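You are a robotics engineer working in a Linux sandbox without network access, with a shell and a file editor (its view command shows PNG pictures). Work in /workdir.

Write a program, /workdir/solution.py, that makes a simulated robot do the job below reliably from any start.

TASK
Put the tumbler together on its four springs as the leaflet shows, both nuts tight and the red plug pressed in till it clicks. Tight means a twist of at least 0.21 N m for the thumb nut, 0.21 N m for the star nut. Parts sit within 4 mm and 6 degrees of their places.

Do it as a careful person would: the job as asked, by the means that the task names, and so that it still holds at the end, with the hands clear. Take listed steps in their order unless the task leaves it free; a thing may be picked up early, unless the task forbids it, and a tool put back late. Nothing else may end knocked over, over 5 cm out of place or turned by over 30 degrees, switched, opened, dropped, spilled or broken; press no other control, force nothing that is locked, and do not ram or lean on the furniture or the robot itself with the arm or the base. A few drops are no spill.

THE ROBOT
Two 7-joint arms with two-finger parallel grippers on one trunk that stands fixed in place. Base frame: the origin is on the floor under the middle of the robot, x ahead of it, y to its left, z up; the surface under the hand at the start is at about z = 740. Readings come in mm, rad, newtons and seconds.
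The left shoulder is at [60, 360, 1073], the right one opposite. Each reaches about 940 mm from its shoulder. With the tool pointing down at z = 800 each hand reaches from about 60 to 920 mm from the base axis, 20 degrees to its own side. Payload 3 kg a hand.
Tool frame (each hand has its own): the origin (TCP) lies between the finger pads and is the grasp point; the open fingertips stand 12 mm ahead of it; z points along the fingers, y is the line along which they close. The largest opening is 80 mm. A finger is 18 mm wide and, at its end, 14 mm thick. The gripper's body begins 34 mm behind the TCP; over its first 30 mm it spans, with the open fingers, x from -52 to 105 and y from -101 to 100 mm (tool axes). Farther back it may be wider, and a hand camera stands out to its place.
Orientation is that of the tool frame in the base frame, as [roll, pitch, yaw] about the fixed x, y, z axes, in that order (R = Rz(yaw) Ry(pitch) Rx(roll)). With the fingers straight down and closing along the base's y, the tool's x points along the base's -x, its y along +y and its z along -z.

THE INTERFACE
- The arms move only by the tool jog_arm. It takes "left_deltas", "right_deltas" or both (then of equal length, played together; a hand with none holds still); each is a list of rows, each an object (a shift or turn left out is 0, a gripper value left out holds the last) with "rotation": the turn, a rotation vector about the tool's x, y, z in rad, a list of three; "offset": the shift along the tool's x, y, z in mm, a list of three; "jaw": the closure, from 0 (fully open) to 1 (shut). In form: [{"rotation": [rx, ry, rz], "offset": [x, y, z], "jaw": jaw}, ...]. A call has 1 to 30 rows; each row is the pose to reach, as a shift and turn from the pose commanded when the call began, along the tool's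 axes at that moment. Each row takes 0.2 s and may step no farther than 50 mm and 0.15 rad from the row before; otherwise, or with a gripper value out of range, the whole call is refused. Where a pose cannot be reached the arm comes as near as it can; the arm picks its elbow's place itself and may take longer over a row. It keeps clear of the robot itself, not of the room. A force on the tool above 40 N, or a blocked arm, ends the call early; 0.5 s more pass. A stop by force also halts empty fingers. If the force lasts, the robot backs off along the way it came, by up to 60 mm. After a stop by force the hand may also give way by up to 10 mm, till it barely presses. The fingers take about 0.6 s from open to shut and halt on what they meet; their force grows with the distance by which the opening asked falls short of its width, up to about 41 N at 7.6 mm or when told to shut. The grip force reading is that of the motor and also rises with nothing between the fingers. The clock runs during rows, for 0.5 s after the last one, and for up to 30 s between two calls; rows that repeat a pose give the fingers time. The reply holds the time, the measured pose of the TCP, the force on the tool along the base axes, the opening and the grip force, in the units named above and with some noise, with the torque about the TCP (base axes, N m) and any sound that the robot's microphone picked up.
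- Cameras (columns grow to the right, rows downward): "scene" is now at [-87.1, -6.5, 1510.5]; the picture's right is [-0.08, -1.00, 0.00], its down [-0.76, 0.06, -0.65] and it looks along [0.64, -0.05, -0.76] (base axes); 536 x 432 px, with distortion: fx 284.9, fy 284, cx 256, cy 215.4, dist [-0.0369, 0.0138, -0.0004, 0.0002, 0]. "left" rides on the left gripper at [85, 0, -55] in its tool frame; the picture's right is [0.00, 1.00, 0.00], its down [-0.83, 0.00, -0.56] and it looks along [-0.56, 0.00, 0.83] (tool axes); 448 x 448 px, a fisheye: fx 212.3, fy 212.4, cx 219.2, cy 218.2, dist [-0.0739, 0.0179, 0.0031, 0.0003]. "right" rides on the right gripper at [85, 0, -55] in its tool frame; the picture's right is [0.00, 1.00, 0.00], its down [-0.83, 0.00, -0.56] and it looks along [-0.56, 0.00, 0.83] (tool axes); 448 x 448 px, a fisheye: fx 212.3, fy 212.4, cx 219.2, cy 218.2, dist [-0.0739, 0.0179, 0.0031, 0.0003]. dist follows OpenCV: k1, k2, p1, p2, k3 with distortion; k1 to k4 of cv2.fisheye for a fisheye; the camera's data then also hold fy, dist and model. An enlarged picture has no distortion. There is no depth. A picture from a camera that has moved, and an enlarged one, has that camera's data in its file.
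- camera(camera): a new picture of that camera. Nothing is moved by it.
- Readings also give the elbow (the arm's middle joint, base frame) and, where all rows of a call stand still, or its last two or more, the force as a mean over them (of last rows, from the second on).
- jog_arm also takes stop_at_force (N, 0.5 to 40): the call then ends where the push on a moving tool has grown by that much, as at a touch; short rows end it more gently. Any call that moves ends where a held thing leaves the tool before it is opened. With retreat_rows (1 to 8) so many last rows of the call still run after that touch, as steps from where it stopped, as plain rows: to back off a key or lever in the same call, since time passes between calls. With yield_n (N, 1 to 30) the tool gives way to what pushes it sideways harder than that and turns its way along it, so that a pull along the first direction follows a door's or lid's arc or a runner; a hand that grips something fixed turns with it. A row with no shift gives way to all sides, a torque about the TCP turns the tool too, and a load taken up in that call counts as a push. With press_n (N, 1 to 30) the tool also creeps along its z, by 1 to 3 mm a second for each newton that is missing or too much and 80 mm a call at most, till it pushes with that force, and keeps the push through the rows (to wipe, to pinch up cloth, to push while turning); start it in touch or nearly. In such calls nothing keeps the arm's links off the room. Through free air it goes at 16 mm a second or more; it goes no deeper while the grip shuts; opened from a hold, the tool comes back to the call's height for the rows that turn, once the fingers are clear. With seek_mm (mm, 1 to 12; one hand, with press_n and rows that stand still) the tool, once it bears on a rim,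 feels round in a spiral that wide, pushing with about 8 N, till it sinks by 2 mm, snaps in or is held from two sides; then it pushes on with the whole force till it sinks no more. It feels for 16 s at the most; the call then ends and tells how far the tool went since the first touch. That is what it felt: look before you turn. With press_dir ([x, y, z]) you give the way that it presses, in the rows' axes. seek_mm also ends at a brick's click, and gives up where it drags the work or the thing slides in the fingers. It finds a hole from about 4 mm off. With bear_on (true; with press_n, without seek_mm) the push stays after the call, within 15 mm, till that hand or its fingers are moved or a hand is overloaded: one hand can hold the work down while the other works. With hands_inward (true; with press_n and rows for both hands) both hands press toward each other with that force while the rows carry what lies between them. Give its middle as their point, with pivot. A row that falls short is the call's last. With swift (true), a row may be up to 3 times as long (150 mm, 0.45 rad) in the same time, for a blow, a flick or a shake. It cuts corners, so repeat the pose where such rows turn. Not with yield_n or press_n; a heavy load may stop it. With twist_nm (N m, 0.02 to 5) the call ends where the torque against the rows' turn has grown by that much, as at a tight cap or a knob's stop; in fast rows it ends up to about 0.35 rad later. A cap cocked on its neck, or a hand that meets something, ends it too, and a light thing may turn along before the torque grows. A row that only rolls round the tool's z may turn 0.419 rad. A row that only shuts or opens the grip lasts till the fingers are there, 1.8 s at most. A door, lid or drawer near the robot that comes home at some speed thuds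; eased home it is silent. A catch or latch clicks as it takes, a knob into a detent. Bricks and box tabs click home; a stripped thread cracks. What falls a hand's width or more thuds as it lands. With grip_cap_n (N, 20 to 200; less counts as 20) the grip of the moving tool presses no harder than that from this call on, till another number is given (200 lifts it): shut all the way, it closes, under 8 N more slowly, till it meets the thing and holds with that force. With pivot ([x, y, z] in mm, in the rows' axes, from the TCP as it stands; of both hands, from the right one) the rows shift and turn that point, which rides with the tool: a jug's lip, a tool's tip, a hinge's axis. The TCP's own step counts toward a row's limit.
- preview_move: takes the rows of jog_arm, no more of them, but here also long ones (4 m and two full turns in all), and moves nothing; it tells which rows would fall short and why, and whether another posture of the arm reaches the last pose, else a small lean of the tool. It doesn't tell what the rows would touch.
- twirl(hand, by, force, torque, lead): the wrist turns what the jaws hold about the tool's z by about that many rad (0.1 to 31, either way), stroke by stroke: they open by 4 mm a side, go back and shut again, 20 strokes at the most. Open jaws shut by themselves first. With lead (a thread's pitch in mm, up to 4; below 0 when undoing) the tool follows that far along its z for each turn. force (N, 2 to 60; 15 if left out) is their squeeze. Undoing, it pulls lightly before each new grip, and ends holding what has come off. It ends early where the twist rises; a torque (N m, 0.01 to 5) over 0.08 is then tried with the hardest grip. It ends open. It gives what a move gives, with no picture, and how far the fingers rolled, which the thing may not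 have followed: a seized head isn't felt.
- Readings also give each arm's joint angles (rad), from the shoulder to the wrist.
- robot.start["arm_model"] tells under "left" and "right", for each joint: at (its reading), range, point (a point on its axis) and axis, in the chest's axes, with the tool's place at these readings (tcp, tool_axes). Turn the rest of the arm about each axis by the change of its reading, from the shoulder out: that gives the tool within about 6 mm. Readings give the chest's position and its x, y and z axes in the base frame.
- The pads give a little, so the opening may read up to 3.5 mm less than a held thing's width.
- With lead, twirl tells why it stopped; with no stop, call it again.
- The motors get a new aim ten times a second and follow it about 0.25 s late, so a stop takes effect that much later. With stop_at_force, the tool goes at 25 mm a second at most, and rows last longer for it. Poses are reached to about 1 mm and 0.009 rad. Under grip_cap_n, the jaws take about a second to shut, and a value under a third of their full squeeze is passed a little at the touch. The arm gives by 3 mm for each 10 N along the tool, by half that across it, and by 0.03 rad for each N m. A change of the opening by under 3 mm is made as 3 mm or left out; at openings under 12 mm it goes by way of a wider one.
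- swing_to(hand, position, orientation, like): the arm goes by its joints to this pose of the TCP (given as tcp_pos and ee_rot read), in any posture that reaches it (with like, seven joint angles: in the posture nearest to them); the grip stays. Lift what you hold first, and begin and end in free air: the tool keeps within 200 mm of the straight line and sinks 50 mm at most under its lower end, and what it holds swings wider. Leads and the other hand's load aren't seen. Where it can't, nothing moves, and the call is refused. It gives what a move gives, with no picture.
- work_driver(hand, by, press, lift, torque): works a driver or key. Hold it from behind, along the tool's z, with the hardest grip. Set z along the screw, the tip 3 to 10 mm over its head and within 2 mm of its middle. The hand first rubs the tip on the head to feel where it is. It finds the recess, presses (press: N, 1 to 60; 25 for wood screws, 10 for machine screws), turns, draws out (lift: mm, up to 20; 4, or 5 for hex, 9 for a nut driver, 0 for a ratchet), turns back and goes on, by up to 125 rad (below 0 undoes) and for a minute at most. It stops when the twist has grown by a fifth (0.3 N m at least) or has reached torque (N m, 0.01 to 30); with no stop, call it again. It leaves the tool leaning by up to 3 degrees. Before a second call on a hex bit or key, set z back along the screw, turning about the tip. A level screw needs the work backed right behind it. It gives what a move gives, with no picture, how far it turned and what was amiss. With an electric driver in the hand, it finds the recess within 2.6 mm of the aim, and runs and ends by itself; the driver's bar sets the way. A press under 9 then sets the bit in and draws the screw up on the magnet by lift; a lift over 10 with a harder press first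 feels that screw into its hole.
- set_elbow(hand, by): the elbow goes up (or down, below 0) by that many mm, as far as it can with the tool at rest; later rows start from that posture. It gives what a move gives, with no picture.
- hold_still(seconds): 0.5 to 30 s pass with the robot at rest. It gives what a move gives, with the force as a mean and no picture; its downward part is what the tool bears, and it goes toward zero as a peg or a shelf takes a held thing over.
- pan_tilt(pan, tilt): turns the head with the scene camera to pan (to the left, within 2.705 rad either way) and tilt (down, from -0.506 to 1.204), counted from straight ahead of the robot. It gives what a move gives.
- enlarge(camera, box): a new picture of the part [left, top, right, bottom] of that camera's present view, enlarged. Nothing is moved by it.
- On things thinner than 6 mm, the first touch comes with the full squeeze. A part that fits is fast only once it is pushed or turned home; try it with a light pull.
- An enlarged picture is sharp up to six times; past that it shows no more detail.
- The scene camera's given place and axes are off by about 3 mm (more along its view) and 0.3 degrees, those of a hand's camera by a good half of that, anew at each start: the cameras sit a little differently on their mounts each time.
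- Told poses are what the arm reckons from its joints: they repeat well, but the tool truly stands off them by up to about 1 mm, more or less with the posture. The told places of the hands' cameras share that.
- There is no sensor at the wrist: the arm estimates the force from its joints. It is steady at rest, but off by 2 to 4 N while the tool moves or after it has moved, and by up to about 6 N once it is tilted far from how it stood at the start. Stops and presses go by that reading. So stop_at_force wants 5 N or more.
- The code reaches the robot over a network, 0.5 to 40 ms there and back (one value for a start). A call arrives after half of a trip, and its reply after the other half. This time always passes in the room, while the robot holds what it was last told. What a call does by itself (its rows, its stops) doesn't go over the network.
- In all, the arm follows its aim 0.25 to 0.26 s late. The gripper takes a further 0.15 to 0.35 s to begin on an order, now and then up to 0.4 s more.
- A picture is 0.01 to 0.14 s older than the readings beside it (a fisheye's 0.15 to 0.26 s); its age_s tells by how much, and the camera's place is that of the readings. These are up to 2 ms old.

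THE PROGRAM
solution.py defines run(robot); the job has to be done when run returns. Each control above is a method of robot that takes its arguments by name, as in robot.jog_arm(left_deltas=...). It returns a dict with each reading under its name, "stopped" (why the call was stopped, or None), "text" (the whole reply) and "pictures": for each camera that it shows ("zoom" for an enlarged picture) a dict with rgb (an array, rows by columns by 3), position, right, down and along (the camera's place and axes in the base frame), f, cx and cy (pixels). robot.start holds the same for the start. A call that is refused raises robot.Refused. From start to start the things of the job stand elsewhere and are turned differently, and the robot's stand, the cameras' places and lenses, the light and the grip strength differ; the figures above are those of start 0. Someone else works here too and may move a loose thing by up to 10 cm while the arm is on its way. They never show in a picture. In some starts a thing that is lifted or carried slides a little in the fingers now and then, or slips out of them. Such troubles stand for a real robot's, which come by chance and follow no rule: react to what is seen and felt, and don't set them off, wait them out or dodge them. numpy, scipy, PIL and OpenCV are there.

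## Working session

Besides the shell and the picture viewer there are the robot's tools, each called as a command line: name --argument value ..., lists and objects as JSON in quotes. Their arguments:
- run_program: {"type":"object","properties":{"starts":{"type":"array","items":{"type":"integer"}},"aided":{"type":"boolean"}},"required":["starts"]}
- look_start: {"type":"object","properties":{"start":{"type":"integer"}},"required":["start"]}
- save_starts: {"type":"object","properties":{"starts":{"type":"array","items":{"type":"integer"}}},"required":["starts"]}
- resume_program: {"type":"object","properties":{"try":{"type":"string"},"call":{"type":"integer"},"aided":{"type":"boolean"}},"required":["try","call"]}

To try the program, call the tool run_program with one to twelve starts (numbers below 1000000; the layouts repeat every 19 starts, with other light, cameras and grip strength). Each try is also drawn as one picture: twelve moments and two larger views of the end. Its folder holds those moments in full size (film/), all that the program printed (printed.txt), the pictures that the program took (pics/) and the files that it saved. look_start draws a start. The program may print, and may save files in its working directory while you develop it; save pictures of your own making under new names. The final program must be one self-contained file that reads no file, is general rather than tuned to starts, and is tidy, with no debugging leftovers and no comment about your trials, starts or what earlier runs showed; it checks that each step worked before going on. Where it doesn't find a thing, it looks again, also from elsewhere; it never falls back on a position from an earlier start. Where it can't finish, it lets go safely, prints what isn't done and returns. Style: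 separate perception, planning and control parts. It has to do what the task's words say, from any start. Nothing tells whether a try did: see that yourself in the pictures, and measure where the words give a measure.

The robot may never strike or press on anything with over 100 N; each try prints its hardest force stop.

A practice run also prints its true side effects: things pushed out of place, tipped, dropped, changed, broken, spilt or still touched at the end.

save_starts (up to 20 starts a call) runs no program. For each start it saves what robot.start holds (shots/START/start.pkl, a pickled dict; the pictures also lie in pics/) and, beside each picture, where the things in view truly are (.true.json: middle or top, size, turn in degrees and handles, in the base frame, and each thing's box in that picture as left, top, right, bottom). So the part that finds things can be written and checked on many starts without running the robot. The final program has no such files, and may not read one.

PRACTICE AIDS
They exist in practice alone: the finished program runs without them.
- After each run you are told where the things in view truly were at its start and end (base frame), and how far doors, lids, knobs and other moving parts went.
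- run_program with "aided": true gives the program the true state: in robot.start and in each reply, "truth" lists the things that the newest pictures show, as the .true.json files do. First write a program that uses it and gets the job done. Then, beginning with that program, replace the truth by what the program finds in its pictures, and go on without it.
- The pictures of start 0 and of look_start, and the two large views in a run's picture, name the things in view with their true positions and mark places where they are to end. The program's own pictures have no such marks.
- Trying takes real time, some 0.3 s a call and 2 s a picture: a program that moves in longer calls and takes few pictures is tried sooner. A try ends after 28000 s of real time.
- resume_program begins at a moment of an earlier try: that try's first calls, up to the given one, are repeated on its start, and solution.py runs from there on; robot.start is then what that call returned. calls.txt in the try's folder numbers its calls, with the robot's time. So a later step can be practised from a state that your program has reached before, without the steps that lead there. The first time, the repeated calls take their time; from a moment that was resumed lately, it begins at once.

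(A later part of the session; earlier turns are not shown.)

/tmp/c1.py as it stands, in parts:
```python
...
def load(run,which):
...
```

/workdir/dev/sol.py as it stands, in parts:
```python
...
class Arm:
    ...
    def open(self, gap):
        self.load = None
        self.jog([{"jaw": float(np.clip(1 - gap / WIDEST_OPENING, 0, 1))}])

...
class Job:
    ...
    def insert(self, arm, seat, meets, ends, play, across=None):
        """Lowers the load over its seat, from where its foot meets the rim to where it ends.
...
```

run_program --starts '[142,161,124,125,126,127,128,129,130,131,132,133]'

```text
start 142: the program ran to its end; ended at 1395 s after 699 calls; force stops 0; side effects: none; picture: runs/047_start142/film.png
truly, at the start (base frame, mm): tumbler base middle [590.0, -75.0, 776.0], turned -90.0 degrees; coil spring middle [720.0, -76.0, 755.0], turned -61.0 degrees; coil spring middle [705.0, -20.0, 755.0], turned 106.0 degrees; coil spring middle [489.0, -130.0, 755.0], turned 156.0 degrees; coil spring middle [708.0, -271.0, 755.0], turned -16.0 degrees; shaker plate middle [707.0, 104.0, 796.0], turned -85.0 degrees; tumbler bowl middle [479.0, 131.0, 770.0], turned 154.0 degrees; clamp washer middle [745.0, -215.0, 744.0], turned -96.0 degrees; tumbler lid middle [375.0, -257.0, 751.0], turned -106.0 degrees; rubber washer middle [556.0, -243.0, 744.0], turned -83.0 degrees; thumb nut middle [615.0, -256.0, 747.0], turned 10.0 degrees; star nut middle [801.0, -423.0, 749.0], turned -6.0 degrees; filler plug middle [759.0, -359.0, 749.0], turned 178.0 degrees; black fan pendant middle [649.0, 275.0, 770.0], turned -90.0 degrees; gold fan pendant middle [685.0, 275.0, 770.0], turned -90.0 degrees; copper fan pendant middle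 [613.0, 275.0, 770.0], turned -90.0 degrees
truly, at the end (base frame, mm): tumbler base middle [590.0, -75.0, 776.0], turned -90.0 degrees; coil spring middle [560.0, -105.0, 815.0], turned -66.0 degrees; coil spring middle [560.0, -45.0, 815.0], turned -89.0 degrees; coil spring middle [620.0, -105.0, 815.0], turned -84.0 degrees; coil spring middle [620.0, -46.0, 815.0], turned 19.0 degrees; shaker plate middle [590.0, -75.0, 877.0], turned 0.0 degrees; tumbler bowl middle [591.0, -75.0, 865.0], turned 76.0 degrees; clamp washer middle [590.0, -75.0, 874.0], turned -97.0 degrees; tumbler lid middle [591.0, -75.0, 901.0], turned -90.0 degrees; rubber washer middle [590.0, -74.0, 917.0], turned -99.0 degrees; thumb nut middle [590.0, -75.0, 886.0], turned -50.0 degrees; star nut middle [590.0, -75.0, 930.0], turned -22.0 degrees; filler plug middle [591.0, -115.0, 902.0], turned -163.0 degrees; cloth middle [596.0, -517.0, 756.0], its own corners [[550.0, -610.0, 752.0], [600.0, -599.0, 755.0], [592.0, -410.0, 741.0], [530.0, -503.0, 741.0]], 28% lying open; rack foot middle [605.0, 480.0, 859.0], turned -90.0 degrees; hook bar middle [497.0, 480.0, 748.0], turned -90.0 degrees
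The tumbler is put together.
calls 699 real 2411 fitted 12

start 161: the program ran to its end; ended at 1377 s after 685 calls; force stops 0; side effects: none; picture: runs/047_start161/film.png
truly, at the start (base frame, mm): tumbler base middle [590.0, -75.0, 776.0], turned -90.0 degrees; coil spring middle [720.0, -76.0, 755.0], turned -61.0 degrees; coil spring middle [705.0, -20.0, 755.0], turned 106.0 degrees; coil spring middle [489.0, -130.0, 755.0], turned 156.0 degrees; coil spring middle [708.0, -271.0, 755.0], turned -16.0 degrees; shaker plate middle [707.0, 104.0, 796.0], turned -85.0 degrees; tumbler bowl middle [479.0, 131.0, 770.0], turned 154.0 degrees; clamp washer middle [745.0, -215.0, 744.0], turned -96.0 degrees; tumbler lid middle [375.0, -257.0, 751.0], turned -106.0 degrees; rubber washer middle [556.0, -243.0, 744.0], turned -83.0 degrees; thumb nut middle [615.0, -256.0, 747.0], turned 10.0 degrees; star nut middle [801.0, -423.0, 749.0], turned -6.0 degrees; filler plug middle [759.0, -359.0, 749.0], turned 178.0 degrees; cloth middle [596.0, -517.0, 756.0], its own corners [[550.0, -610.0, 752.0], [600.0, -599.0, 755.0], [592.0, -410.0, 741.0], [530.0, -503.0, 741.0]], 28% lying open; copper fan pendant middle [505.0, 275.0, 770.0], turned -90.0 degrees; black fan pendant middle [541.0, 275.0, 770.0], turned -90.0 degrees
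truly, at the end (base frame, mm): tumbler base middle [590.0, -75.0, 776.0], turned -90.0 degrees; coil spring middle [560.0, -104.0, 815.0], turned 176.0 degrees; coil spring middle [561.0, -45.0, 815.0], turned -137.0 degrees; coil spring middle [619.0, -105.0, 815.0], turned -82.0 degrees; coil spring middle [620.0, -46.0, 815.0], turned 21.0 degrees; shaker plate middle [590.0, -75.0, 877.0], turned 88.0 degrees; tumbler bowl middle [590.0, -75.0, 865.0], turned 73.0 degrees; clamp washer middle [590.0, -74.0, 874.0], turned -108.0 degrees; tumbler lid middle [590.0, -75.0, 901.0], turned -90.0 degrees; rubber washer middle [590.0, -75.0, 917.0], turned -97.0 degrees; thumb nut middle [590.0, -75.0, 886.0], turned -62.0 degrees; star nut middle [590.0, -75.0, 930.0], turned -40.0 degrees; filler plug middle [590.0, -115.0, 902.0], turned -162.0 degrees; cloth middle [596.0, -517.0, 756.0], its own corners [[550.0, -610.0, 752.0], [600.0, -599.0, 755.0], [592.0, -410.0, 741.0], [530.0, -503.0, 741.0]], 28% lying open; rack foot middle [605.0, 480.0, 859.0], turned -90.0 degrees; hook bar middle [497.0, 480.0, 748.0], turned -90.0 degrees
The tumbler is put together.
calls 685 real 2375 fitted 12

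start 124: the program ran to its end; ended at 1610 s after 814 calls; force stops 0; side effects: none; picture: runs/047_start124/film.png
truly, at the start (base frame, mm): tumbler base middle [640.0, -75.0, 776.0], turned -90.0 degrees; coil spring middle [529.0, -27.0, 755.0], turned -9.0 degrees; coil spring middle [791.0, -270.0, 755.0], turned 3.0 degrees; coil spring middle [796.0, -216.0, 755.0], turned -57.0 degrees; coil spring middle [574.0, -295.0, 755.0], turned -8.0 degrees; shaker plate middle [771.0, 108.0, 796.0], turned -90.0 degrees; tumbler bowl middle [589.0, 114.0, 770.0], turned 30.0 degrees; clamp washer middle [857.0, -347.0, 744.0], turned 113.0 degrees; tumbler lid middle [427.0, -189.0, 751.0], turned -108.0 degrees; rubber washer middle [586.0, -251.0, 744.0], turned -73.0 degrees; thumb nut middle [798.0, -49.0, 747.0], turned 75.0 degrees; star nut middle [797.0, -103.0, 749.0], turned 167.0 degrees; filler plug middle [624.0, -193.0, 749.0], turned 10.0 degrees; black fan pendant middle [591.0, 275.0, 770.0], turned -90.0 degrees; gold fan pendant middle [627.0, 275.0, 770.0], turned -90.0 degrees; copper fan pendant middle [555.0, 275.0, 770.0], turned -90.0 degrees
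truly, at the end (base frame, mm): tumbler base middle [640.0, -75.0, 776.0], turned -90.0 degrees; coil spring middle [610.0, -104.0, 815.0], turned 91.0 degrees; coil spring middle [670.0, -46.0, 815.0], turned -93.0 degrees; coil spring middle [611.0, -45.0, 815.0], turned -3.0 degrees; coil spring middle [670.0, -105.0, 815.0], turned 103.0 degrees; shaker plate middle [641.0, -75.0, 877.0], turned -2.0 degrees; tumbler bowl middle [640.0, -75.0, 865.0], turned -34.0 degrees; clamp washer middle [641.0, -75.0, 874.0], turned -3.0 degrees; tumbler lid middle [641.0, -74.0, 901.0], turned -90.0 degrees; rubber washer middle [640.0, -74.0, 917.0], turned -164.0 degrees; thumb nut middle [641.0, -75.0, 886.0], turned 16.0 degrees; star nut middle [641.0, -75.0, 930.0], turned 129.0 degrees; filler plug middle [641.0, -114.0, 902.0], turned -30.0 degrees; cloth middle [646.0, -517.0, 756.0], its own corners [[600.0, -610.0, 752.0], [650.0, -599.0, 755.0], [642.0, -410.0, 741.0], [580.0, -503.0, 741.0]], 28% lying open; hook bar middle [547.0, 480.0, 748.0], turned -90.0 degrees; rack foot middle [655.0, 480.0, 859.0], turned -90.0 degrees
While trying to fit the spring: the fingers missed the spring.
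The tumbler is put together.
calls 814 real 2662 fitted 12

start 125: the program ran to its end; ended at 1403 s after 709 calls; force stops 0; side effects: none; picture: runs/047_start125/film.png
truly, at the start (base frame, mm): tumbler base middle [685.0, 36.0, 776.0], turned -96.0 degrees; coil spring middle [747.0, -165.0, 755.0], turned 69.0 degrees; coil spring middle [803.0, 294.0, 755.0], turned -8.0 degrees; coil spring middle [819.0, 73.0, 755.0], turned 40.0 degrees; coil spring middle [806.0, -114.0, 755.0], turned -163.0 degrees; shaker plate middle [825.0, 200.0, 796.0], turned -90.0 degrees; tumbler bowl middle [624.0, 236.0, 770.0], turned -166.0 degrees; clamp washer middle [767.0, -323.0, 744.0], turned 96.0 degrees; tumbler lid middle [492.0, -144.0, 751.0], turned -124.0 degrees; rubber washer middle [697.0, -74.0, 744.0], turned 128.0 degrees; thumb nut middle [624.0, -125.0, 747.0], turned -85.0 degrees; star nut middle [796.0, -40.0, 749.0], turned 8.0 degrees; filler plug middle [796.0, -176.0, 749.0], turned 177.0 degrees; copper fan pendant middle [605.0, 375.0, 770.0], turned -90.0 degrees; black fan pendant middle [641.0, 375.0, 770.0], turned -90.0 degrees; gold fan pendant middle [677.0, 375.0, 770.0], turned -90.0 degrees
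truly, at the end (base frame, mm): tumbler base middle [685.0, 36.0, 776.0], turned -96.0 degrees; coil spring middle [711.0, 3.0, 815.0], turned -29.0 degrees; coil spring middle [717.0, 62.0, 815.0], turned 150.0 degrees; coil spring middle [652.0, 9.0, 815.0], turned -97.0 degrees; coil spring middle [658.0, 68.0, 815.0], turned -162.0 degrees; shaker plate middle [685.0, 36.0, 877.0], turned -5.0 degrees; tumbler bowl middle [686.0, 36.0, 865.0], turned 120.0 degrees; clamp washer middle [685.0, 36.0, 874.0], turned 130.0 degrees; tumbler lid middle [684.0, 35.0, 901.0], turned -95.0 degrees; rubber washer middle [684.0, 35.0, 917.0], turned -160.0 degrees; thumb nut middle [685.0, 36.0, 886.0], turned -89.0 degrees; star nut middle [685.0, 36.0, 930.0], turned 23.0 degrees; filler plug middle [681.0, -5.0, 902.0], turned 142.0 degrees; hook bar middle [597.0, 580.0, 748.0], turned -90.0 degrees; rack foot middle [705.0, 580.0, 859.0], turned -90.0 degrees; copper fan pendant middle [605.0, 375.0, 770.0], turned -90.0 degrees
The tumbler is put together.
calls 709 real 2325 fitted 12

start 126: the program ran to its end; ended at 1382 s after 693 calls; force stops 0; side effects: none; picture: runs/047_start126/film.png
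truly, at the start (base frame, mm): tumbler base middle [606.0, -46.0, 776.0], turned -97.0 degrees; coil spring middle [705.0, 101.0, 755.0], turned 7.0 degrees; coil spring middle [598.0, 133.0, 755.0], turned -34.0 degrees; coil spring middle [715.0, -41.0, 755.0], turned -55.0 degrees; coil spring middle [712.0, -280.0, 755.0], turned -152.0 degrees; shaker plate middle [713.0, 195.0, 796.0], turned -82.0 degrees; tumbler bowl middle [478.0, 154.0, 770.0], turned 89.0 degrees; clamp washer middle [779.0, -369.0, 744.0], turned 104.0 degrees; tumbler lid middle [539.0, -216.0, 751.0], turned -90.0 degrees; rubber washer middle [634.0, 80.0, 744.0], turned 9.0 degrees; thumb nut middle [412.0, -28.0, 747.0], turned 177.0 degrees; star nut middle [685.0, -216.0, 749.0], turned -86.0 degrees; filler plug middle [568.0, -340.0, 749.0], turned -47.0 degrees; copper fan pendant middle [613.0, 325.0, 770.0], turned -90.0 degrees; black fan pendant middle [649.0, 325.0, 770.0], turned -90.0 degrees; gold fan pendant middle [577.0, 325.0, 770.0], turned -90.0 degrees
truly, at the end (base frame, mm): tumbler base middle [606.0, -46.0, 776.0], turned -97.0 degrees; coil spring middle [581.0, -12.0, 815.0], turned 103.0 degrees; coil spring middle [631.0, -80.0, 815.0], turned 68.0 degrees; coil spring middle [572.0, -71.0, 815.0], turned 168.0 degrees; coil spring middle [639.0, -21.0, 815.0], turned 59.0 degrees; shaker plate middle [605.0, -46.0, 877.0], turned 81.0 degrees; tumbler bowl middle [605.0, -46.0, 865.0], turned 12.0 degrees; clamp washer middle [604.0, -46.0, 874.0], turned 132.0 degrees; tumbler lid middle [606.0, -46.0, 901.0], turned -98.0 degrees; rubber washer middle [606.0, -46.0, 917.0], turned 179.0 degrees; thumb nut middle [605.0, -46.0, 886.0], turned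 -126.0 degrees; star nut middle [605.0, -46.0, 930.0], turned -146.0 degrees; filler plug middle [600.0, -86.0, 902.0], turned -84.0 degrees; rack foot middle [605.0, 530.0, 859.0], turned -90.0 degrees; hook bar middle [497.0, 530.0, 748.0], turned -90.0 degrees; cloth middle [596.0, -467.0, 756.0], its own corners [[549.0, -560.0, 752.0], [600.0, -549.0, 755.0], [592.0, -360.0, 741.0], [530.0, -453.0, 741.0]], 28% lying open
The tumbler is put together.
calls 693 real 2442 fitted 12

start 127: the program ran to its end; ended at 1601 s after 827 calls; force stops 0; side effects: none; picture: runs/047_start127/film.png
truly, at the start (base frame, mm): tumbler base middle [590.0, 25.0, 776.0], turned -90.0 degrees; coil spring middle [609.0, 221.0, 755.0], turned -1.0 degrees; coil spring middle [732.0, -103.0, 755.0], turned -173.0 degrees; coil spring middle [599.0, 168.0, 755.0], turned 11.0 degrees; coil spring middle [689.0, -108.0, 755.0], turned -61.0 degrees; shaker plate middle [712.0, 237.0, 796.0], turned -99.0 degrees; tumbler bowl middle [462.0, 205.0, 770.0], turned 175.0 degrees; clamp washer middle [698.0, -227.0, 744.0], turned 169.0 degrees; tumbler lid middle [531.0, -160.0, 751.0], turned 110.0 degrees; rubber washer middle [654.0, -165.0, 744.0], turned 107.0 degrees; thumb nut middle [445.0, 55.0, 747.0], turned -62.0 degrees; star nut middle [719.0, -51.0, 749.0], turned -153.0 degrees; filler plug middle [481.0, -13.0, 749.0], turned -34.0 degrees; gold fan pendant middle [577.0, 375.0, 770.0], turned -90.0 degrees; copper fan pendant middle [613.0, 375.0, 770.0], turned -90.0 degrees; black fan pendant middle [541.0, 375.0, 770.0], turned -90.0 degrees
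truly, at the end (base frame, mm): tumbler base middle [567.0, 76.0, 776.0], turned -92.0 degrees; coil spring middle [595.0, 46.0, 815.0], turned -96.0 degrees; coil spring middle [538.0, 107.0, 815.0], turned -176.0 degrees; coil spring middle [536.0, 48.0, 815.0], turned -159.0 degrees; coil spring middle [598.0, 105.0, 815.0], turned -141.0 degrees; shaker plate middle [566.0, 77.0, 877.0], turned 88.0 degrees; tumbler bowl middle [566.0, 78.0, 865.0], turned 69.0 degrees; clamp washer middle [566.0, 77.0, 874.0], turned 37.0 degrees; tumbler lid middle [566.0, 76.0, 901.0], turned -91.0 degrees; rubber washer middle [566.0, 77.0, 917.0], turned 162.0 degrees; thumb nut middle [566.0, 77.0, 886.0], turned -121.0 degrees; star nut middle [566.0, 77.0, 930.0], turned 167.0 degrees; filler plug middle [565.0, 36.0, 902.0], turned 56.0 degrees; rack foot middle [605.0, 580.0, 859.0], turned -90.0 degrees; hook bar middle [497.0, 580.0, 748.0], turned -90.0 degrees; leaflet middle [819.0, -570.0, 873.0], turned -90.0 degrees
While trying to find the base: the left camera does not see the pegs.
The tumbler is put together.
calls 827 real 2612 fitted 12

start 128: the program ran to its end; ended at 1430 s after 702 calls; force stops 0; side effects: none; picture: runs/047_start128/film.png
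truly, at the start (base frame, mm): tumbler base middle [584.0, -42.0, 776.0], turned -88.0 degrees; coil spring middle [463.0, -15.0, 755.0], turned -38.0 degrees; coil spring middle [652.0, -152.0, 755.0], turned -42.0 degrees; coil spring middle [401.0, -83.0, 755.0], turned 159.0 degrees; coil spring middle [747.0, -75.0, 755.0], turned -108.0 degrees; shaker plate middle [704.0, 167.0, 796.0], turned -109.0 degrees; tumbler bowl middle [442.0, 172.0, 770.0], turned 153.0 degrees; clamp washer middle [698.0, -29.0, 744.0], turned -179.0 degrees; tumbler lid middle [380.0, -205.0, 751.0], turned 94.0 degrees; rubber washer middle [791.0, -282.0, 744.0], turned -166.0 degrees; thumb nut middle [571.0, -153.0, 747.0], turned 152.0 degrees; star nut middle [755.0, -362.0, 749.0], turned 171.0 degrees; filler plug middle [718.0, -250.0, 749.0], turned 154.0 degrees; gold fan pendant middle [577.0, 325.0, 770.0], turned -90.0 degrees; copper fan pendant middle [613.0, 325.0, 770.0], turned -90.0 degrees; black fan pendant middle [541.0, 325.0, 770.0], turned -90.0 degrees
truly, at the end (base frame, mm): tumbler base middle [584.0, -42.0, 776.0], turned -88.0 degrees; coil spring middle [613.0, -12.0, 815.0], turned -156.0 degrees; coil spring middle [554.0, -12.0, 815.0], turned -68.0 degrees; coil spring middle [614.0, -71.0, 815.0], turned 158.0 degrees; coil spring middle [555.0, -72.0, 815.0], turned -130.0 degrees; shaker plate middle [584.0, -42.0, 877.0], turned 90.0 degrees; tumbler bowl middle [584.0, -41.0, 865.0], turned 73.0 degrees; clamp washer middle [585.0, -42.0, 874.0], turned -106.0 degrees; tumbler lid middle [584.0, -43.0, 901.0], turned -88.0 degrees; rubber washer middle [585.0, -42.0, 917.0], turned 91.0 degrees; thumb nut middle [584.0, -42.0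, 886.0], turned 166.0 degrees; star nut middle [584.0, -42.0, 930.0], turned 101.0 degrees; filler plug middle [585.0, -83.0, 902.0], turned 165.0 degrees; rack foot middle [605.0, 530.0, 859.0], turned -90.0 degrees; hook bar middle [497.0, 530.0, 748.0], turned -90.0 degrees; cloth middle [596.0, -467.0, 756.0], its own corners [[550.0, -560.0, 752.0], [600.0, -549.0, 755.0], [592.0, -360.0, 741.0], [530.0, -453.0, 741.0]], 28% lying open
The tumbler is put together.
calls 702 real 2426 fitted 12

start 129: the program ran to its end; ended at 1335 s after 658 calls; force stops 0; side effects: none; picture: runs/047_start129/film.png
truly, at the start (base frame, mm): tumbler base middle [580.0, -130.0, 776.0], turned -87.0 degrees; coil spring middle [713.0, -156.0, 755.0], turned 40.0 degrees; coil spring middle [588.0, -29.0, 755.0], turned -2.0 degrees; coil spring middle [693.0, -261.0, 755.0], turned 34.0 degrees; coil spring middle [757.0, -121.0, 755.0], turned -25.0 degrees; shaker plate middle [715.0, 40.0, 796.0], turned -94.0 degrees; tumbler bowl middle [464.0, 73.0, 770.0], turned -74.0 degrees; clamp washer middle [837.0, -428.0, 744.0], turned -128.0 degrees; tumbler lid middle [575.0, -331.0, 751.0], turned -98.0 degrees; rubber washer middle [433.0, -167.0, 744.0], turned 51.0 degrees; thumb nut middle [704.0, -309.0, 747.0], turned -4.0 degrees; star nut middle [739.0, -378.0, 749.0], turned 114.0 degrees; filler plug middle [728.0, -73.0, 749.0], turned -147.0 degrees; gold fan pendant middle [577.0, 225.0, 770.0], turned -90.0 degrees; black fan pendant middle [541.0, 225.0, 770.0], turned -90.0 degrees; copper fan pendant middle [613.0, 225.0, 770.0], turned -90.0 degrees
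truly, at the end (base frame, mm): tumbler base middle [580.0, -130.0, 776.0], turned -87.0 degrees; coil spring middle [609.0, -99.0, 815.0], turned 4.0 degrees; coil spring middle [552.0, -160.0, 815.0], turned 138.0 degrees; coil spring middle [611.0, -158.0, 815.0], turned -142.0 degrees; coil spring middle [549.0, -101.0, 815.0], turned -21.0 degrees; shaker plate middle [579.0, -130.0, 877.0], turned 2.0 degrees; tumbler bowl middle [580.0, -130.0, 865.0], turned -130.0 degrees; clamp washer middle [579.0, -130.0, 874.0], turned -127.0 degrees; tumbler lid middle [580.0, -130.0, 901.0], turned -86.0 degrees; rubber washer middle [579.0, -130.0, 917.0], turned 174.0 degrees; thumb nut middle [579.0, -130.0, 886.0], turned -28.0 degrees; star nut middle [579.0, -130.0, 930.0], turned 95.0 degrees; filler plug middle [583.0, -170.0, 902.0], turned 138.0 degrees; cloth middle [596.0, -567.0, 756.0], its own corners [[550.0, -660.0, 752.0], [600.0, -649.0, 755.0], [592.0, -460.0, 741.0], [530.0, -553.0, 741.0]], 28% lying open; rack foot middle [605.0, 430.0, 859.0], turned -90.0 degrees; hook bar middle [497.0, 430.0, 748.0], turned -90.0 degrees
The tumbler is put together.
calls 658 real 2399 fitted 12

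start 130: the program ran to its end; ended at 1691 s after 917 calls; force stops 0; side effects: none; picture: runs/047_start130/film.png
truly, at the start (base frame, mm): tumbler base middle [594.0, -102.0, 776.0], turned 87.0 degrees; coil spring middle [550.0, 76.0, 755.0], turned -138.0 degrees; coil spring middle [633.0, 200.0, 755.0], turned 13.0 degrees; coil spring middle [705.0, -221.0, 755.0], turned 150.0 degrees; coil spring middle [691.0, -278.0, 755.0], turned -20.0 degrees; shaker plate middle [709.0, 59.0, 796.0], turned 171.0 degrees; tumbler bowl middle [430.0, 112.0, 770.0], turned -67.0 degrees; clamp washer middle [427.0, -69.0, 744.0], turned 139.0 degrees; tumbler lid middle [469.0, -283.0, 751.0], turned -100.0 degrees; rubber washer middle [753.0, -96.0, 744.0], turned 156.0 degrees; thumb nut middle [748.0, -283.0, 747.0], turned -155.0 degrees; star nut middle [781.0, -363.0, 749.0], turned 115.0 degrees; filler plug middle [477.0, -130.0, 749.0], turned 82.0 degrees; copper fan pendant middle [613.0, 275.0, 770.0], turned -90.0 degrees; black fan pendant middle [649.0, 275.0, 770.0], turned -90.0 degrees; gold fan pendant middle [577.0, 275.0, 770.0], turned -90.0 degrees
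truly, at the end (base frame, mm): tumbler base middle [594.0, -102.0, 776.0], turned 86.0 degrees; coil spring middle [625.0, -74.0, 815.0], turned 154.0 degrees; shaker plate middle [593.0, -101.0, 877.0], turned 87.0 degrees; tumbler bowl middle [593.0, -101.0, 865.0], turned -140.0 degrees; clamp washer middle [593.0, -101.0, 874.0], turned 180.0 degrees; tumbler lid middle [593.0, -101.0, 901.0], turned 85.0 degrees; rubber washer middle [593.0, -101.0, 917.0], turned -139.0 degrees; thumb nut middle [593.0, -101.0, 886.0], turned 34.0 degrees; star nut middle [593.0, -101.0, 930.0], turned -44.0 degrees; filler plug middle [596.0, -61.0, 902.0], turned 8.0 degrees; cloth middle [596.0, -517.0, 756.0], its own corners [[550.0, -610.0, 752.0], [600.0, -599.0, 755.0], [592.0, -410.0, 741.0], [530.0, -503.0, 741.0]], 28% lying open; rack foot middle [605.0, 480.0, 859.0], turned -90.0 degrees; hook bar middle [497.0, 480.0, 748.0], turned -90.0 degrees; leaflet middle [819.0, -670.0, 873.0], turned -90.0 degrees; hook bar middle [711.0, 480.0, 748.0], turned -90.0 degrees; hook bar middle [774.0, 480.0, 748.0], turned -90.0 degrees
While trying to fit the plate: the rubber washer slipped out of the fingers.
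While trying to fit the thumb nut: the fingers missed the thumb nut.
The tumbler is put together.
calls 917 real 2927 fitted 12

start 131: the program ran to its end; ended at 1602 s after 819 calls; force stops 0; side effects: none; picture: runs/047_start131/film.png
truly, at the start (base frame, mm): tumbler base middle [597.0, -19.0, 776.0], turned -94.0 degrees; coil spring middle [764.0, -194.0, 755.0], turned 114.0 degrees; coil spring middle [598.0, -158.0, 755.0], turned -165.0 degrees; coil spring middle [377.0, -94.0, 755.0], turned 132.0 degrees; coil spring middle [725.0, -19.0, 755.0], turned 41.0 degrees; shaker plate middle [642.0, 156.0, 796.0], turned 170.0 degrees; tumbler bowl middle [367.0, 131.0, 770.0], turned -109.0 degrees; clamp washer middle [713.0, -350.0, 744.0], turned 60.0 degrees; tumbler lid middle [393.0, -239.0, 751.0], turned -173.0 degrees; rubber washer middle [768.0, -46.0, 744.0], turned 96.0 degrees; thumb nut middle [443.0, -48.0, 747.0], turned 41.0 degrees; star nut middle [592.0, -256.0, 749.0], turned -90.0 degrees; filler plug middle [725.0, -132.0, 749.0], turned -91.0 degrees; copper fan pendant middle [505.0, 325.0, 770.0], turned -90.0 degrees; black fan pendant middle [541.0, 325.0, 770.0], turned -90.0 degrees; gold fan pendant middle [577.0, 325.0, 770.0], turned -90.0 degrees
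truly, at the end (base frame, mm): tumbler base middle [597.0, -19.0, 776.0], turned -94.0 degrees; coil spring middle [628.0, 9.0, 815.0], turned -74.0 degrees; shaker plate middle [596.0, -18.0, 877.0], turned 86.0 degrees; tumbler bowl middle [596.0, -19.0, 865.0], turned 154.0 degrees; clamp washer middle [597.0, -18.0, 874.0], turned 22.0 degrees; tumbler lid middle [596.0, -18.0, 901.0], turned -92.0 degrees; rubber washer middle [596.0, -18.0, 917.0], turned 87.0 degrees; star nut middle [596.0, -18.0, 930.0], turned -155.0 degrees; filler plug middle [594.0, -58.0, 902.0], turned 7.0 degrees; rack foot middle [605.0, 530.0, 859.0], turned -90.0 degrees; hook bar middle [497.0, 530.0, 748.0], turned -90.0 degrees; cloth middle [596.0, -467.0, 756.0], its own corners [[550.0, -560.0, 752.0], [600.0, -549.0, 755.0], [592.0, -360.0, 741.0], [530.0, -453.0, 741.0]], 28% lying open; leaflet middle [819.0, -620.0, 873.0], turned -90.0 degrees; hook bar middle [711.0, 530.0, 748.0], turned -90.0 degrees; gold fan pendant middle [577.0, 325.0, 770.0], turned -90.0 degrees; black fan pendant middle [541.0, 325.0, 770.0], turned -90.0 degrees
While trying to fit the spring: the spring slipped out of the fingers.
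While trying to fit the bowl: the bowl slipped out of the fingers.
While trying to fit the thumb nut: the thumb nut slipped out of the fingers.
The tumbler is put together.
calls 816 real 2781 fitted 12

start 132: the program ran to its end; ended at 902 s after 521 calls; force stops 0; side effects: none; picture: runs/047_start132/film.png
truly, at the start (base frame, mm): tumbler base middle [591.0, 45.0, 776.0], turned 158.0 degrees; coil spring middle [685.0, -88.0, 755.0], turned 49.0 degrees; coil spring middle [727.0, -97.0, 755.0], turned 91.0 degrees; coil spring middle [748.0, -15.0, 755.0], turned 138.0 degrees; coil spring middle [565.0, 221.0, 755.0], turned 162.0 degrees; shaker plate middle [680.0, 254.0, 796.0], turned -79.0 degrees; tumbler bowl middle [457.0, 270.0, 770.0], turned 3.0 degrees; clamp washer middle [369.0, -12.0, 744.0], turned -166.0 degrees; tumbler lid middle [519.0, -147.0, 751.0], turned -2.0 degrees; rubber washer middle [639.0, -141.0, 744.0], turned -9.0 degrees; thumb nut middle [461.0, -3.0, 747.0], turned 19.0 degrees; star nut middle [753.0, -202.0, 749.0], turned 13.0 degrees; filler plug middle [415.0, 120.0, 749.0], turned 53.0 degrees; cloth middle [596.0, -367.0, 756.0], its own corners [[549.0, -460.0, 752.0], [600.0, -449.0, 755.0], [592.0, -260.0, 741.0], [530.0, -353.0, 741.0]], 28% lying open; black fan pendant middle [541.0, 425.0, 770.0], turned -90.0 degrees; gold fan pendant middle [577.0, 425.0, 770.0], turned -90.0 degrees
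truly, at the end (base frame, mm): tumbler base middle [591.0, 45.0, 776.0], turned 158.0 degrees; shaker plate middle [591.0, 45.0, 877.0], turned 68.0 degrees; tumbler bowl middle [282.0, 376.0, 770.0], turned 12.0 degrees; clamp washer middle [369.0, -12.0, 744.0], turned -166.0 degrees; tumbler lid middle [519.0, -147.0, 751.0], turned -2.0 degrees; rubber washer middle [639.0, -141.0, 744.0], turned -9.0 degrees; thumb nut middle [461.0, -3.0, 747.0], turned 19.0 degrees; star nut middle [753.0, -202.0, 749.0], turned 13.0 degrees; filler plug middle [415.0, 120.0, 749.0], turned 53.0 degrees; rack foot middle [605.0, 630.0, 859.0], turned -90.0 degrees; gold fan pendant middle [577.0, 425.0, 770.0], turned -90.0 degrees; black fan pendant middle [541.0, 425.0, 770.0], turned -90.0 degrees; hook bar middle [497.0, 630.0, 748.0], turned -90.0 degrees; copper fan pendant middle [613.0, 425.0, 770.0], turned -90.0 degrees; copper fan pendant middle [505.0, 425.0, 770.0], turned -90.0 degrees; black fan pendant middle [649.0, 425.0, 770.0], turned -90.0 degrees
While trying to fit the bowl: the bowl slipped out of the fingers.
While trying to fit the bowl: the bowl is not to be seen.
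While trying to fit the bowl: the bowl is not to be seen.
While trying to fit the bowl: the bowl is not to be seen.
While trying to fit the bowl: the bowl is not to be seen.
While trying to fit the bowl: the bowl is not to be seen.
While trying to fit the bowl: the bowl is not to be seen.
While trying to fit the bowl: the bowl is not to be seen.
Stopped: could not fit the bowl. Not fitted: bowl, clamp washer, thumb nut, lid, rubber washer, star nut, plug.
calls 521 real 1126 fitted 5

start 133: the program ran to its end; ended at 1385 s after 717 calls; force stops 0; side effects: none; picture: runs/047_start133/film.png
truly, at the start (base frame, mm): tumbler base middle [539.0, -16.0, 776.0], turned -107.0 degrees; coil spring middle [377.0, 72.0, 755.0], turned 113.0 degrees; coil spring middle [346.0, -108.0, 755.0], turned 156.0 degrees; coil spring middle [669.0, -228.0, 755.0], turned 125.0 degrees; coil spring middle [641.0, -326.0, 755.0], turned -132.0 degrees; shaker plate middle [708.0, 68.0, 796.0], turned -100.0 degrees; tumbler bowl middle [555.0, 165.0, 770.0], turned -90.0 degrees; clamp washer middle [664.0, -106.0, 744.0], turned -64.0 degrees; tumbler lid middle [559.0, -217.0, 751.0], turned 179.0 degrees; rubber washer middle [730.0, -86.0, 744.0], turned -168.0 degrees; thumb nut middle [671.0, -167.0, 747.0], turned 42.0 degrees; star nut middle [768.0, -335.0, 749.0], turned -111.0 degrees; filler plug middle [405.0, -178.0, 749.0], turned 134.0 degrees; black fan pendant middle [541.0, 325.0, 770.0], turned -90.0 degrees; gold fan pendant middle [577.0, 325.0, 770.0], turned -90.0 degrees; copper fan pendant middle [505.0, 325.0, 770.0], turned -90.0 degrees
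truly, at the end (base frame, mm): tumbler base middle [539.0, -16.0, 776.0], turned -107.0 degrees; coil spring middle [576.0, 4.0, 815.0], turned 5.0 degrees; coil spring middle [502.0, -35.0, 815.0], turned 119.0 degrees; coil spring middle [519.0, 22.0, 815.0], turned 94.0 degrees; shaker plate middle [539.0, -15.0, 877.0], turned -106.0 degrees; tumbler bowl middle [539.0, -14.0, 865.0], turned 133.0 degrees; clamp washer middle [539.0, -15.0, 874.0], turned 135.0 degrees; tumbler lid middle [539.0, -14.0, 901.0], turned -105.0 degrees; rubber washer middle [539.0, -14.0, 917.0], turned -171.0 degrees; thumb nut middle [539.0, -15.0, 886.0], turned 16.0 degrees; star nut middle [539.0, -15.0, 930.0], turned -167.0 degrees; filler plug middle [529.0, -53.0, 902.0], turned -132.0 degrees; rack foot middle [605.0, 530.0, 859.0], turned -90.0 degrees; hook bar middle [497.0, 530.0, 748.0], turned -90.0 degrees; cloth middle [596.0, -467.0, 756.0], its own corners [[549.0, -560.0, 752.0], [600.0, -549.0, 755.0], [592.0, -360.0, 741.0], [530.0, -453.0, 741.0]], 28% lying open; leaflet middle [819.0, -620.0, 873.0], turned -90.0 degrees
The tumbler is put together.
calls 717 real 2476 fitted 12
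```

```bash
cd /workdir; grep -n "SLIP\|MISHAP\|^#[0-9]* base" runs/047_start132/log.txt | cut -c1-220; cat > /tmp/v132.py <<'EOF'
import sys,pickle,numpy as np
sys.path.insert(0,'/workdir/dev')
from sol import *
D=pickle.load(open('/workdir/runs/047_start132/dbg.pkl','rb'))
S=D['surveys']; print(len(S))
def im(h):
    m=cv2.applyColorMap((np.clip(h,0,270)/270*255).astype(np.uint8),cv2.COLORMAP_VIRIDIS); m[h==0]=255
    return np.ascontiguousarray(m[::-1,::-1])
top=np.hstack([cv2.resize(v[0]['rgb'][...,::-1],(495,495)) for v in S[2]['views']])
bot=np.hstack([im(S[k]['clutter']) for k in (1,2,5)])
cv2.imwrite('/tmp/v.png',np.vstack([top,bot]))
EOF
python /tmp/v132.py
```

```text
24:#30 base [589.1   45.23 740.     0.     0.    -0.39] sprin(684,-88) sprin(749,-13) sprin(730,-95) sprin(566,224) plate(681,254) bowl(455,271) clamp(368,-12) thumb(460,-3) lid(518,-148) rubbe(640,-140) star (754,-201) 
183:#126 base [590.79  45.3  740.4    0.     0.    -0.39] sprin(686,-86) sprin(727,-95) sprin(747,-14) sprin(566,220) plate(680,253) bowl(456,269) clamp(368,-12) thumb(461,-3) lid(518,-147) rubbe(640,-141) star (753,-201
393:#325 SLIP send<look_down_on<aim_at [402.0, 308.1, 988.9]
394:#325 MISHAP fit_next the bowl slipped out of the fingers
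417:#354 base [590.79  45.3  740.4    0.     0.     2.75] clamp(369,-13) thumb(460,-4) lid(519,-147) rubbe(639,-140) star (753,-201) plug(415,119)
419:#354 MISHAP fit_next the bowl is not to be seen
440:#381 base [590.79  45.3  740.4    0.     0.     2.75] clamp(368,-12) thumb(460,-3) lid(519,-147) rubbe(639,-140) star (754,-200) plug(415,120)
442:#381 MISHAP fit_next the bowl is not to be seen
463:#408 base [590.79  45.3  740.4    0.     0.     2.75] clamp(369,-13) thumb(461,-3) lid(518,-147) rubbe(639,-140) star (752,-200) plug(415,120)
465:#408 MISHAP fit_next the bowl is not to be seen
486:#435 base [590.79  45.3  740.4    0.     0.     2.75] clamp(368,-13) thumb(460,-4) lid(519,-147) rubbe(640,-141) star (754,-201) plug(415,119)
488:#435 MISHAP fit_next the bowl is not to be seen
509:#462 base [590.79  45.3  740.4    0.     0.     2.75] clamp(369,-12) thumb(461,-3) lid(519,-148) rubbe(640,-140) star (753,-202) plug(414,120)
511:#462 MISHAP fit_next the bowl is not to be seen
535:#492 base [590.79  45.3  740.4    0.     0.     2.75] clamp(368,-11) thumb(461,-3) lid(519,-147) rubbe(640,-140) star (753,-200) plug(415,120)
537:#492 MISHAP fit_next the bowl is not to be seen
558:#519 base [590.79  45.3  740.4    0.     0.     2.75] clamp(368,-12) thumb(461,-4) lid(519,-147) rubbe(640,-141) star (753,-201) plug(416,119)
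560:#519 MISHAP fit_next the bowl is not to be seen
9
```

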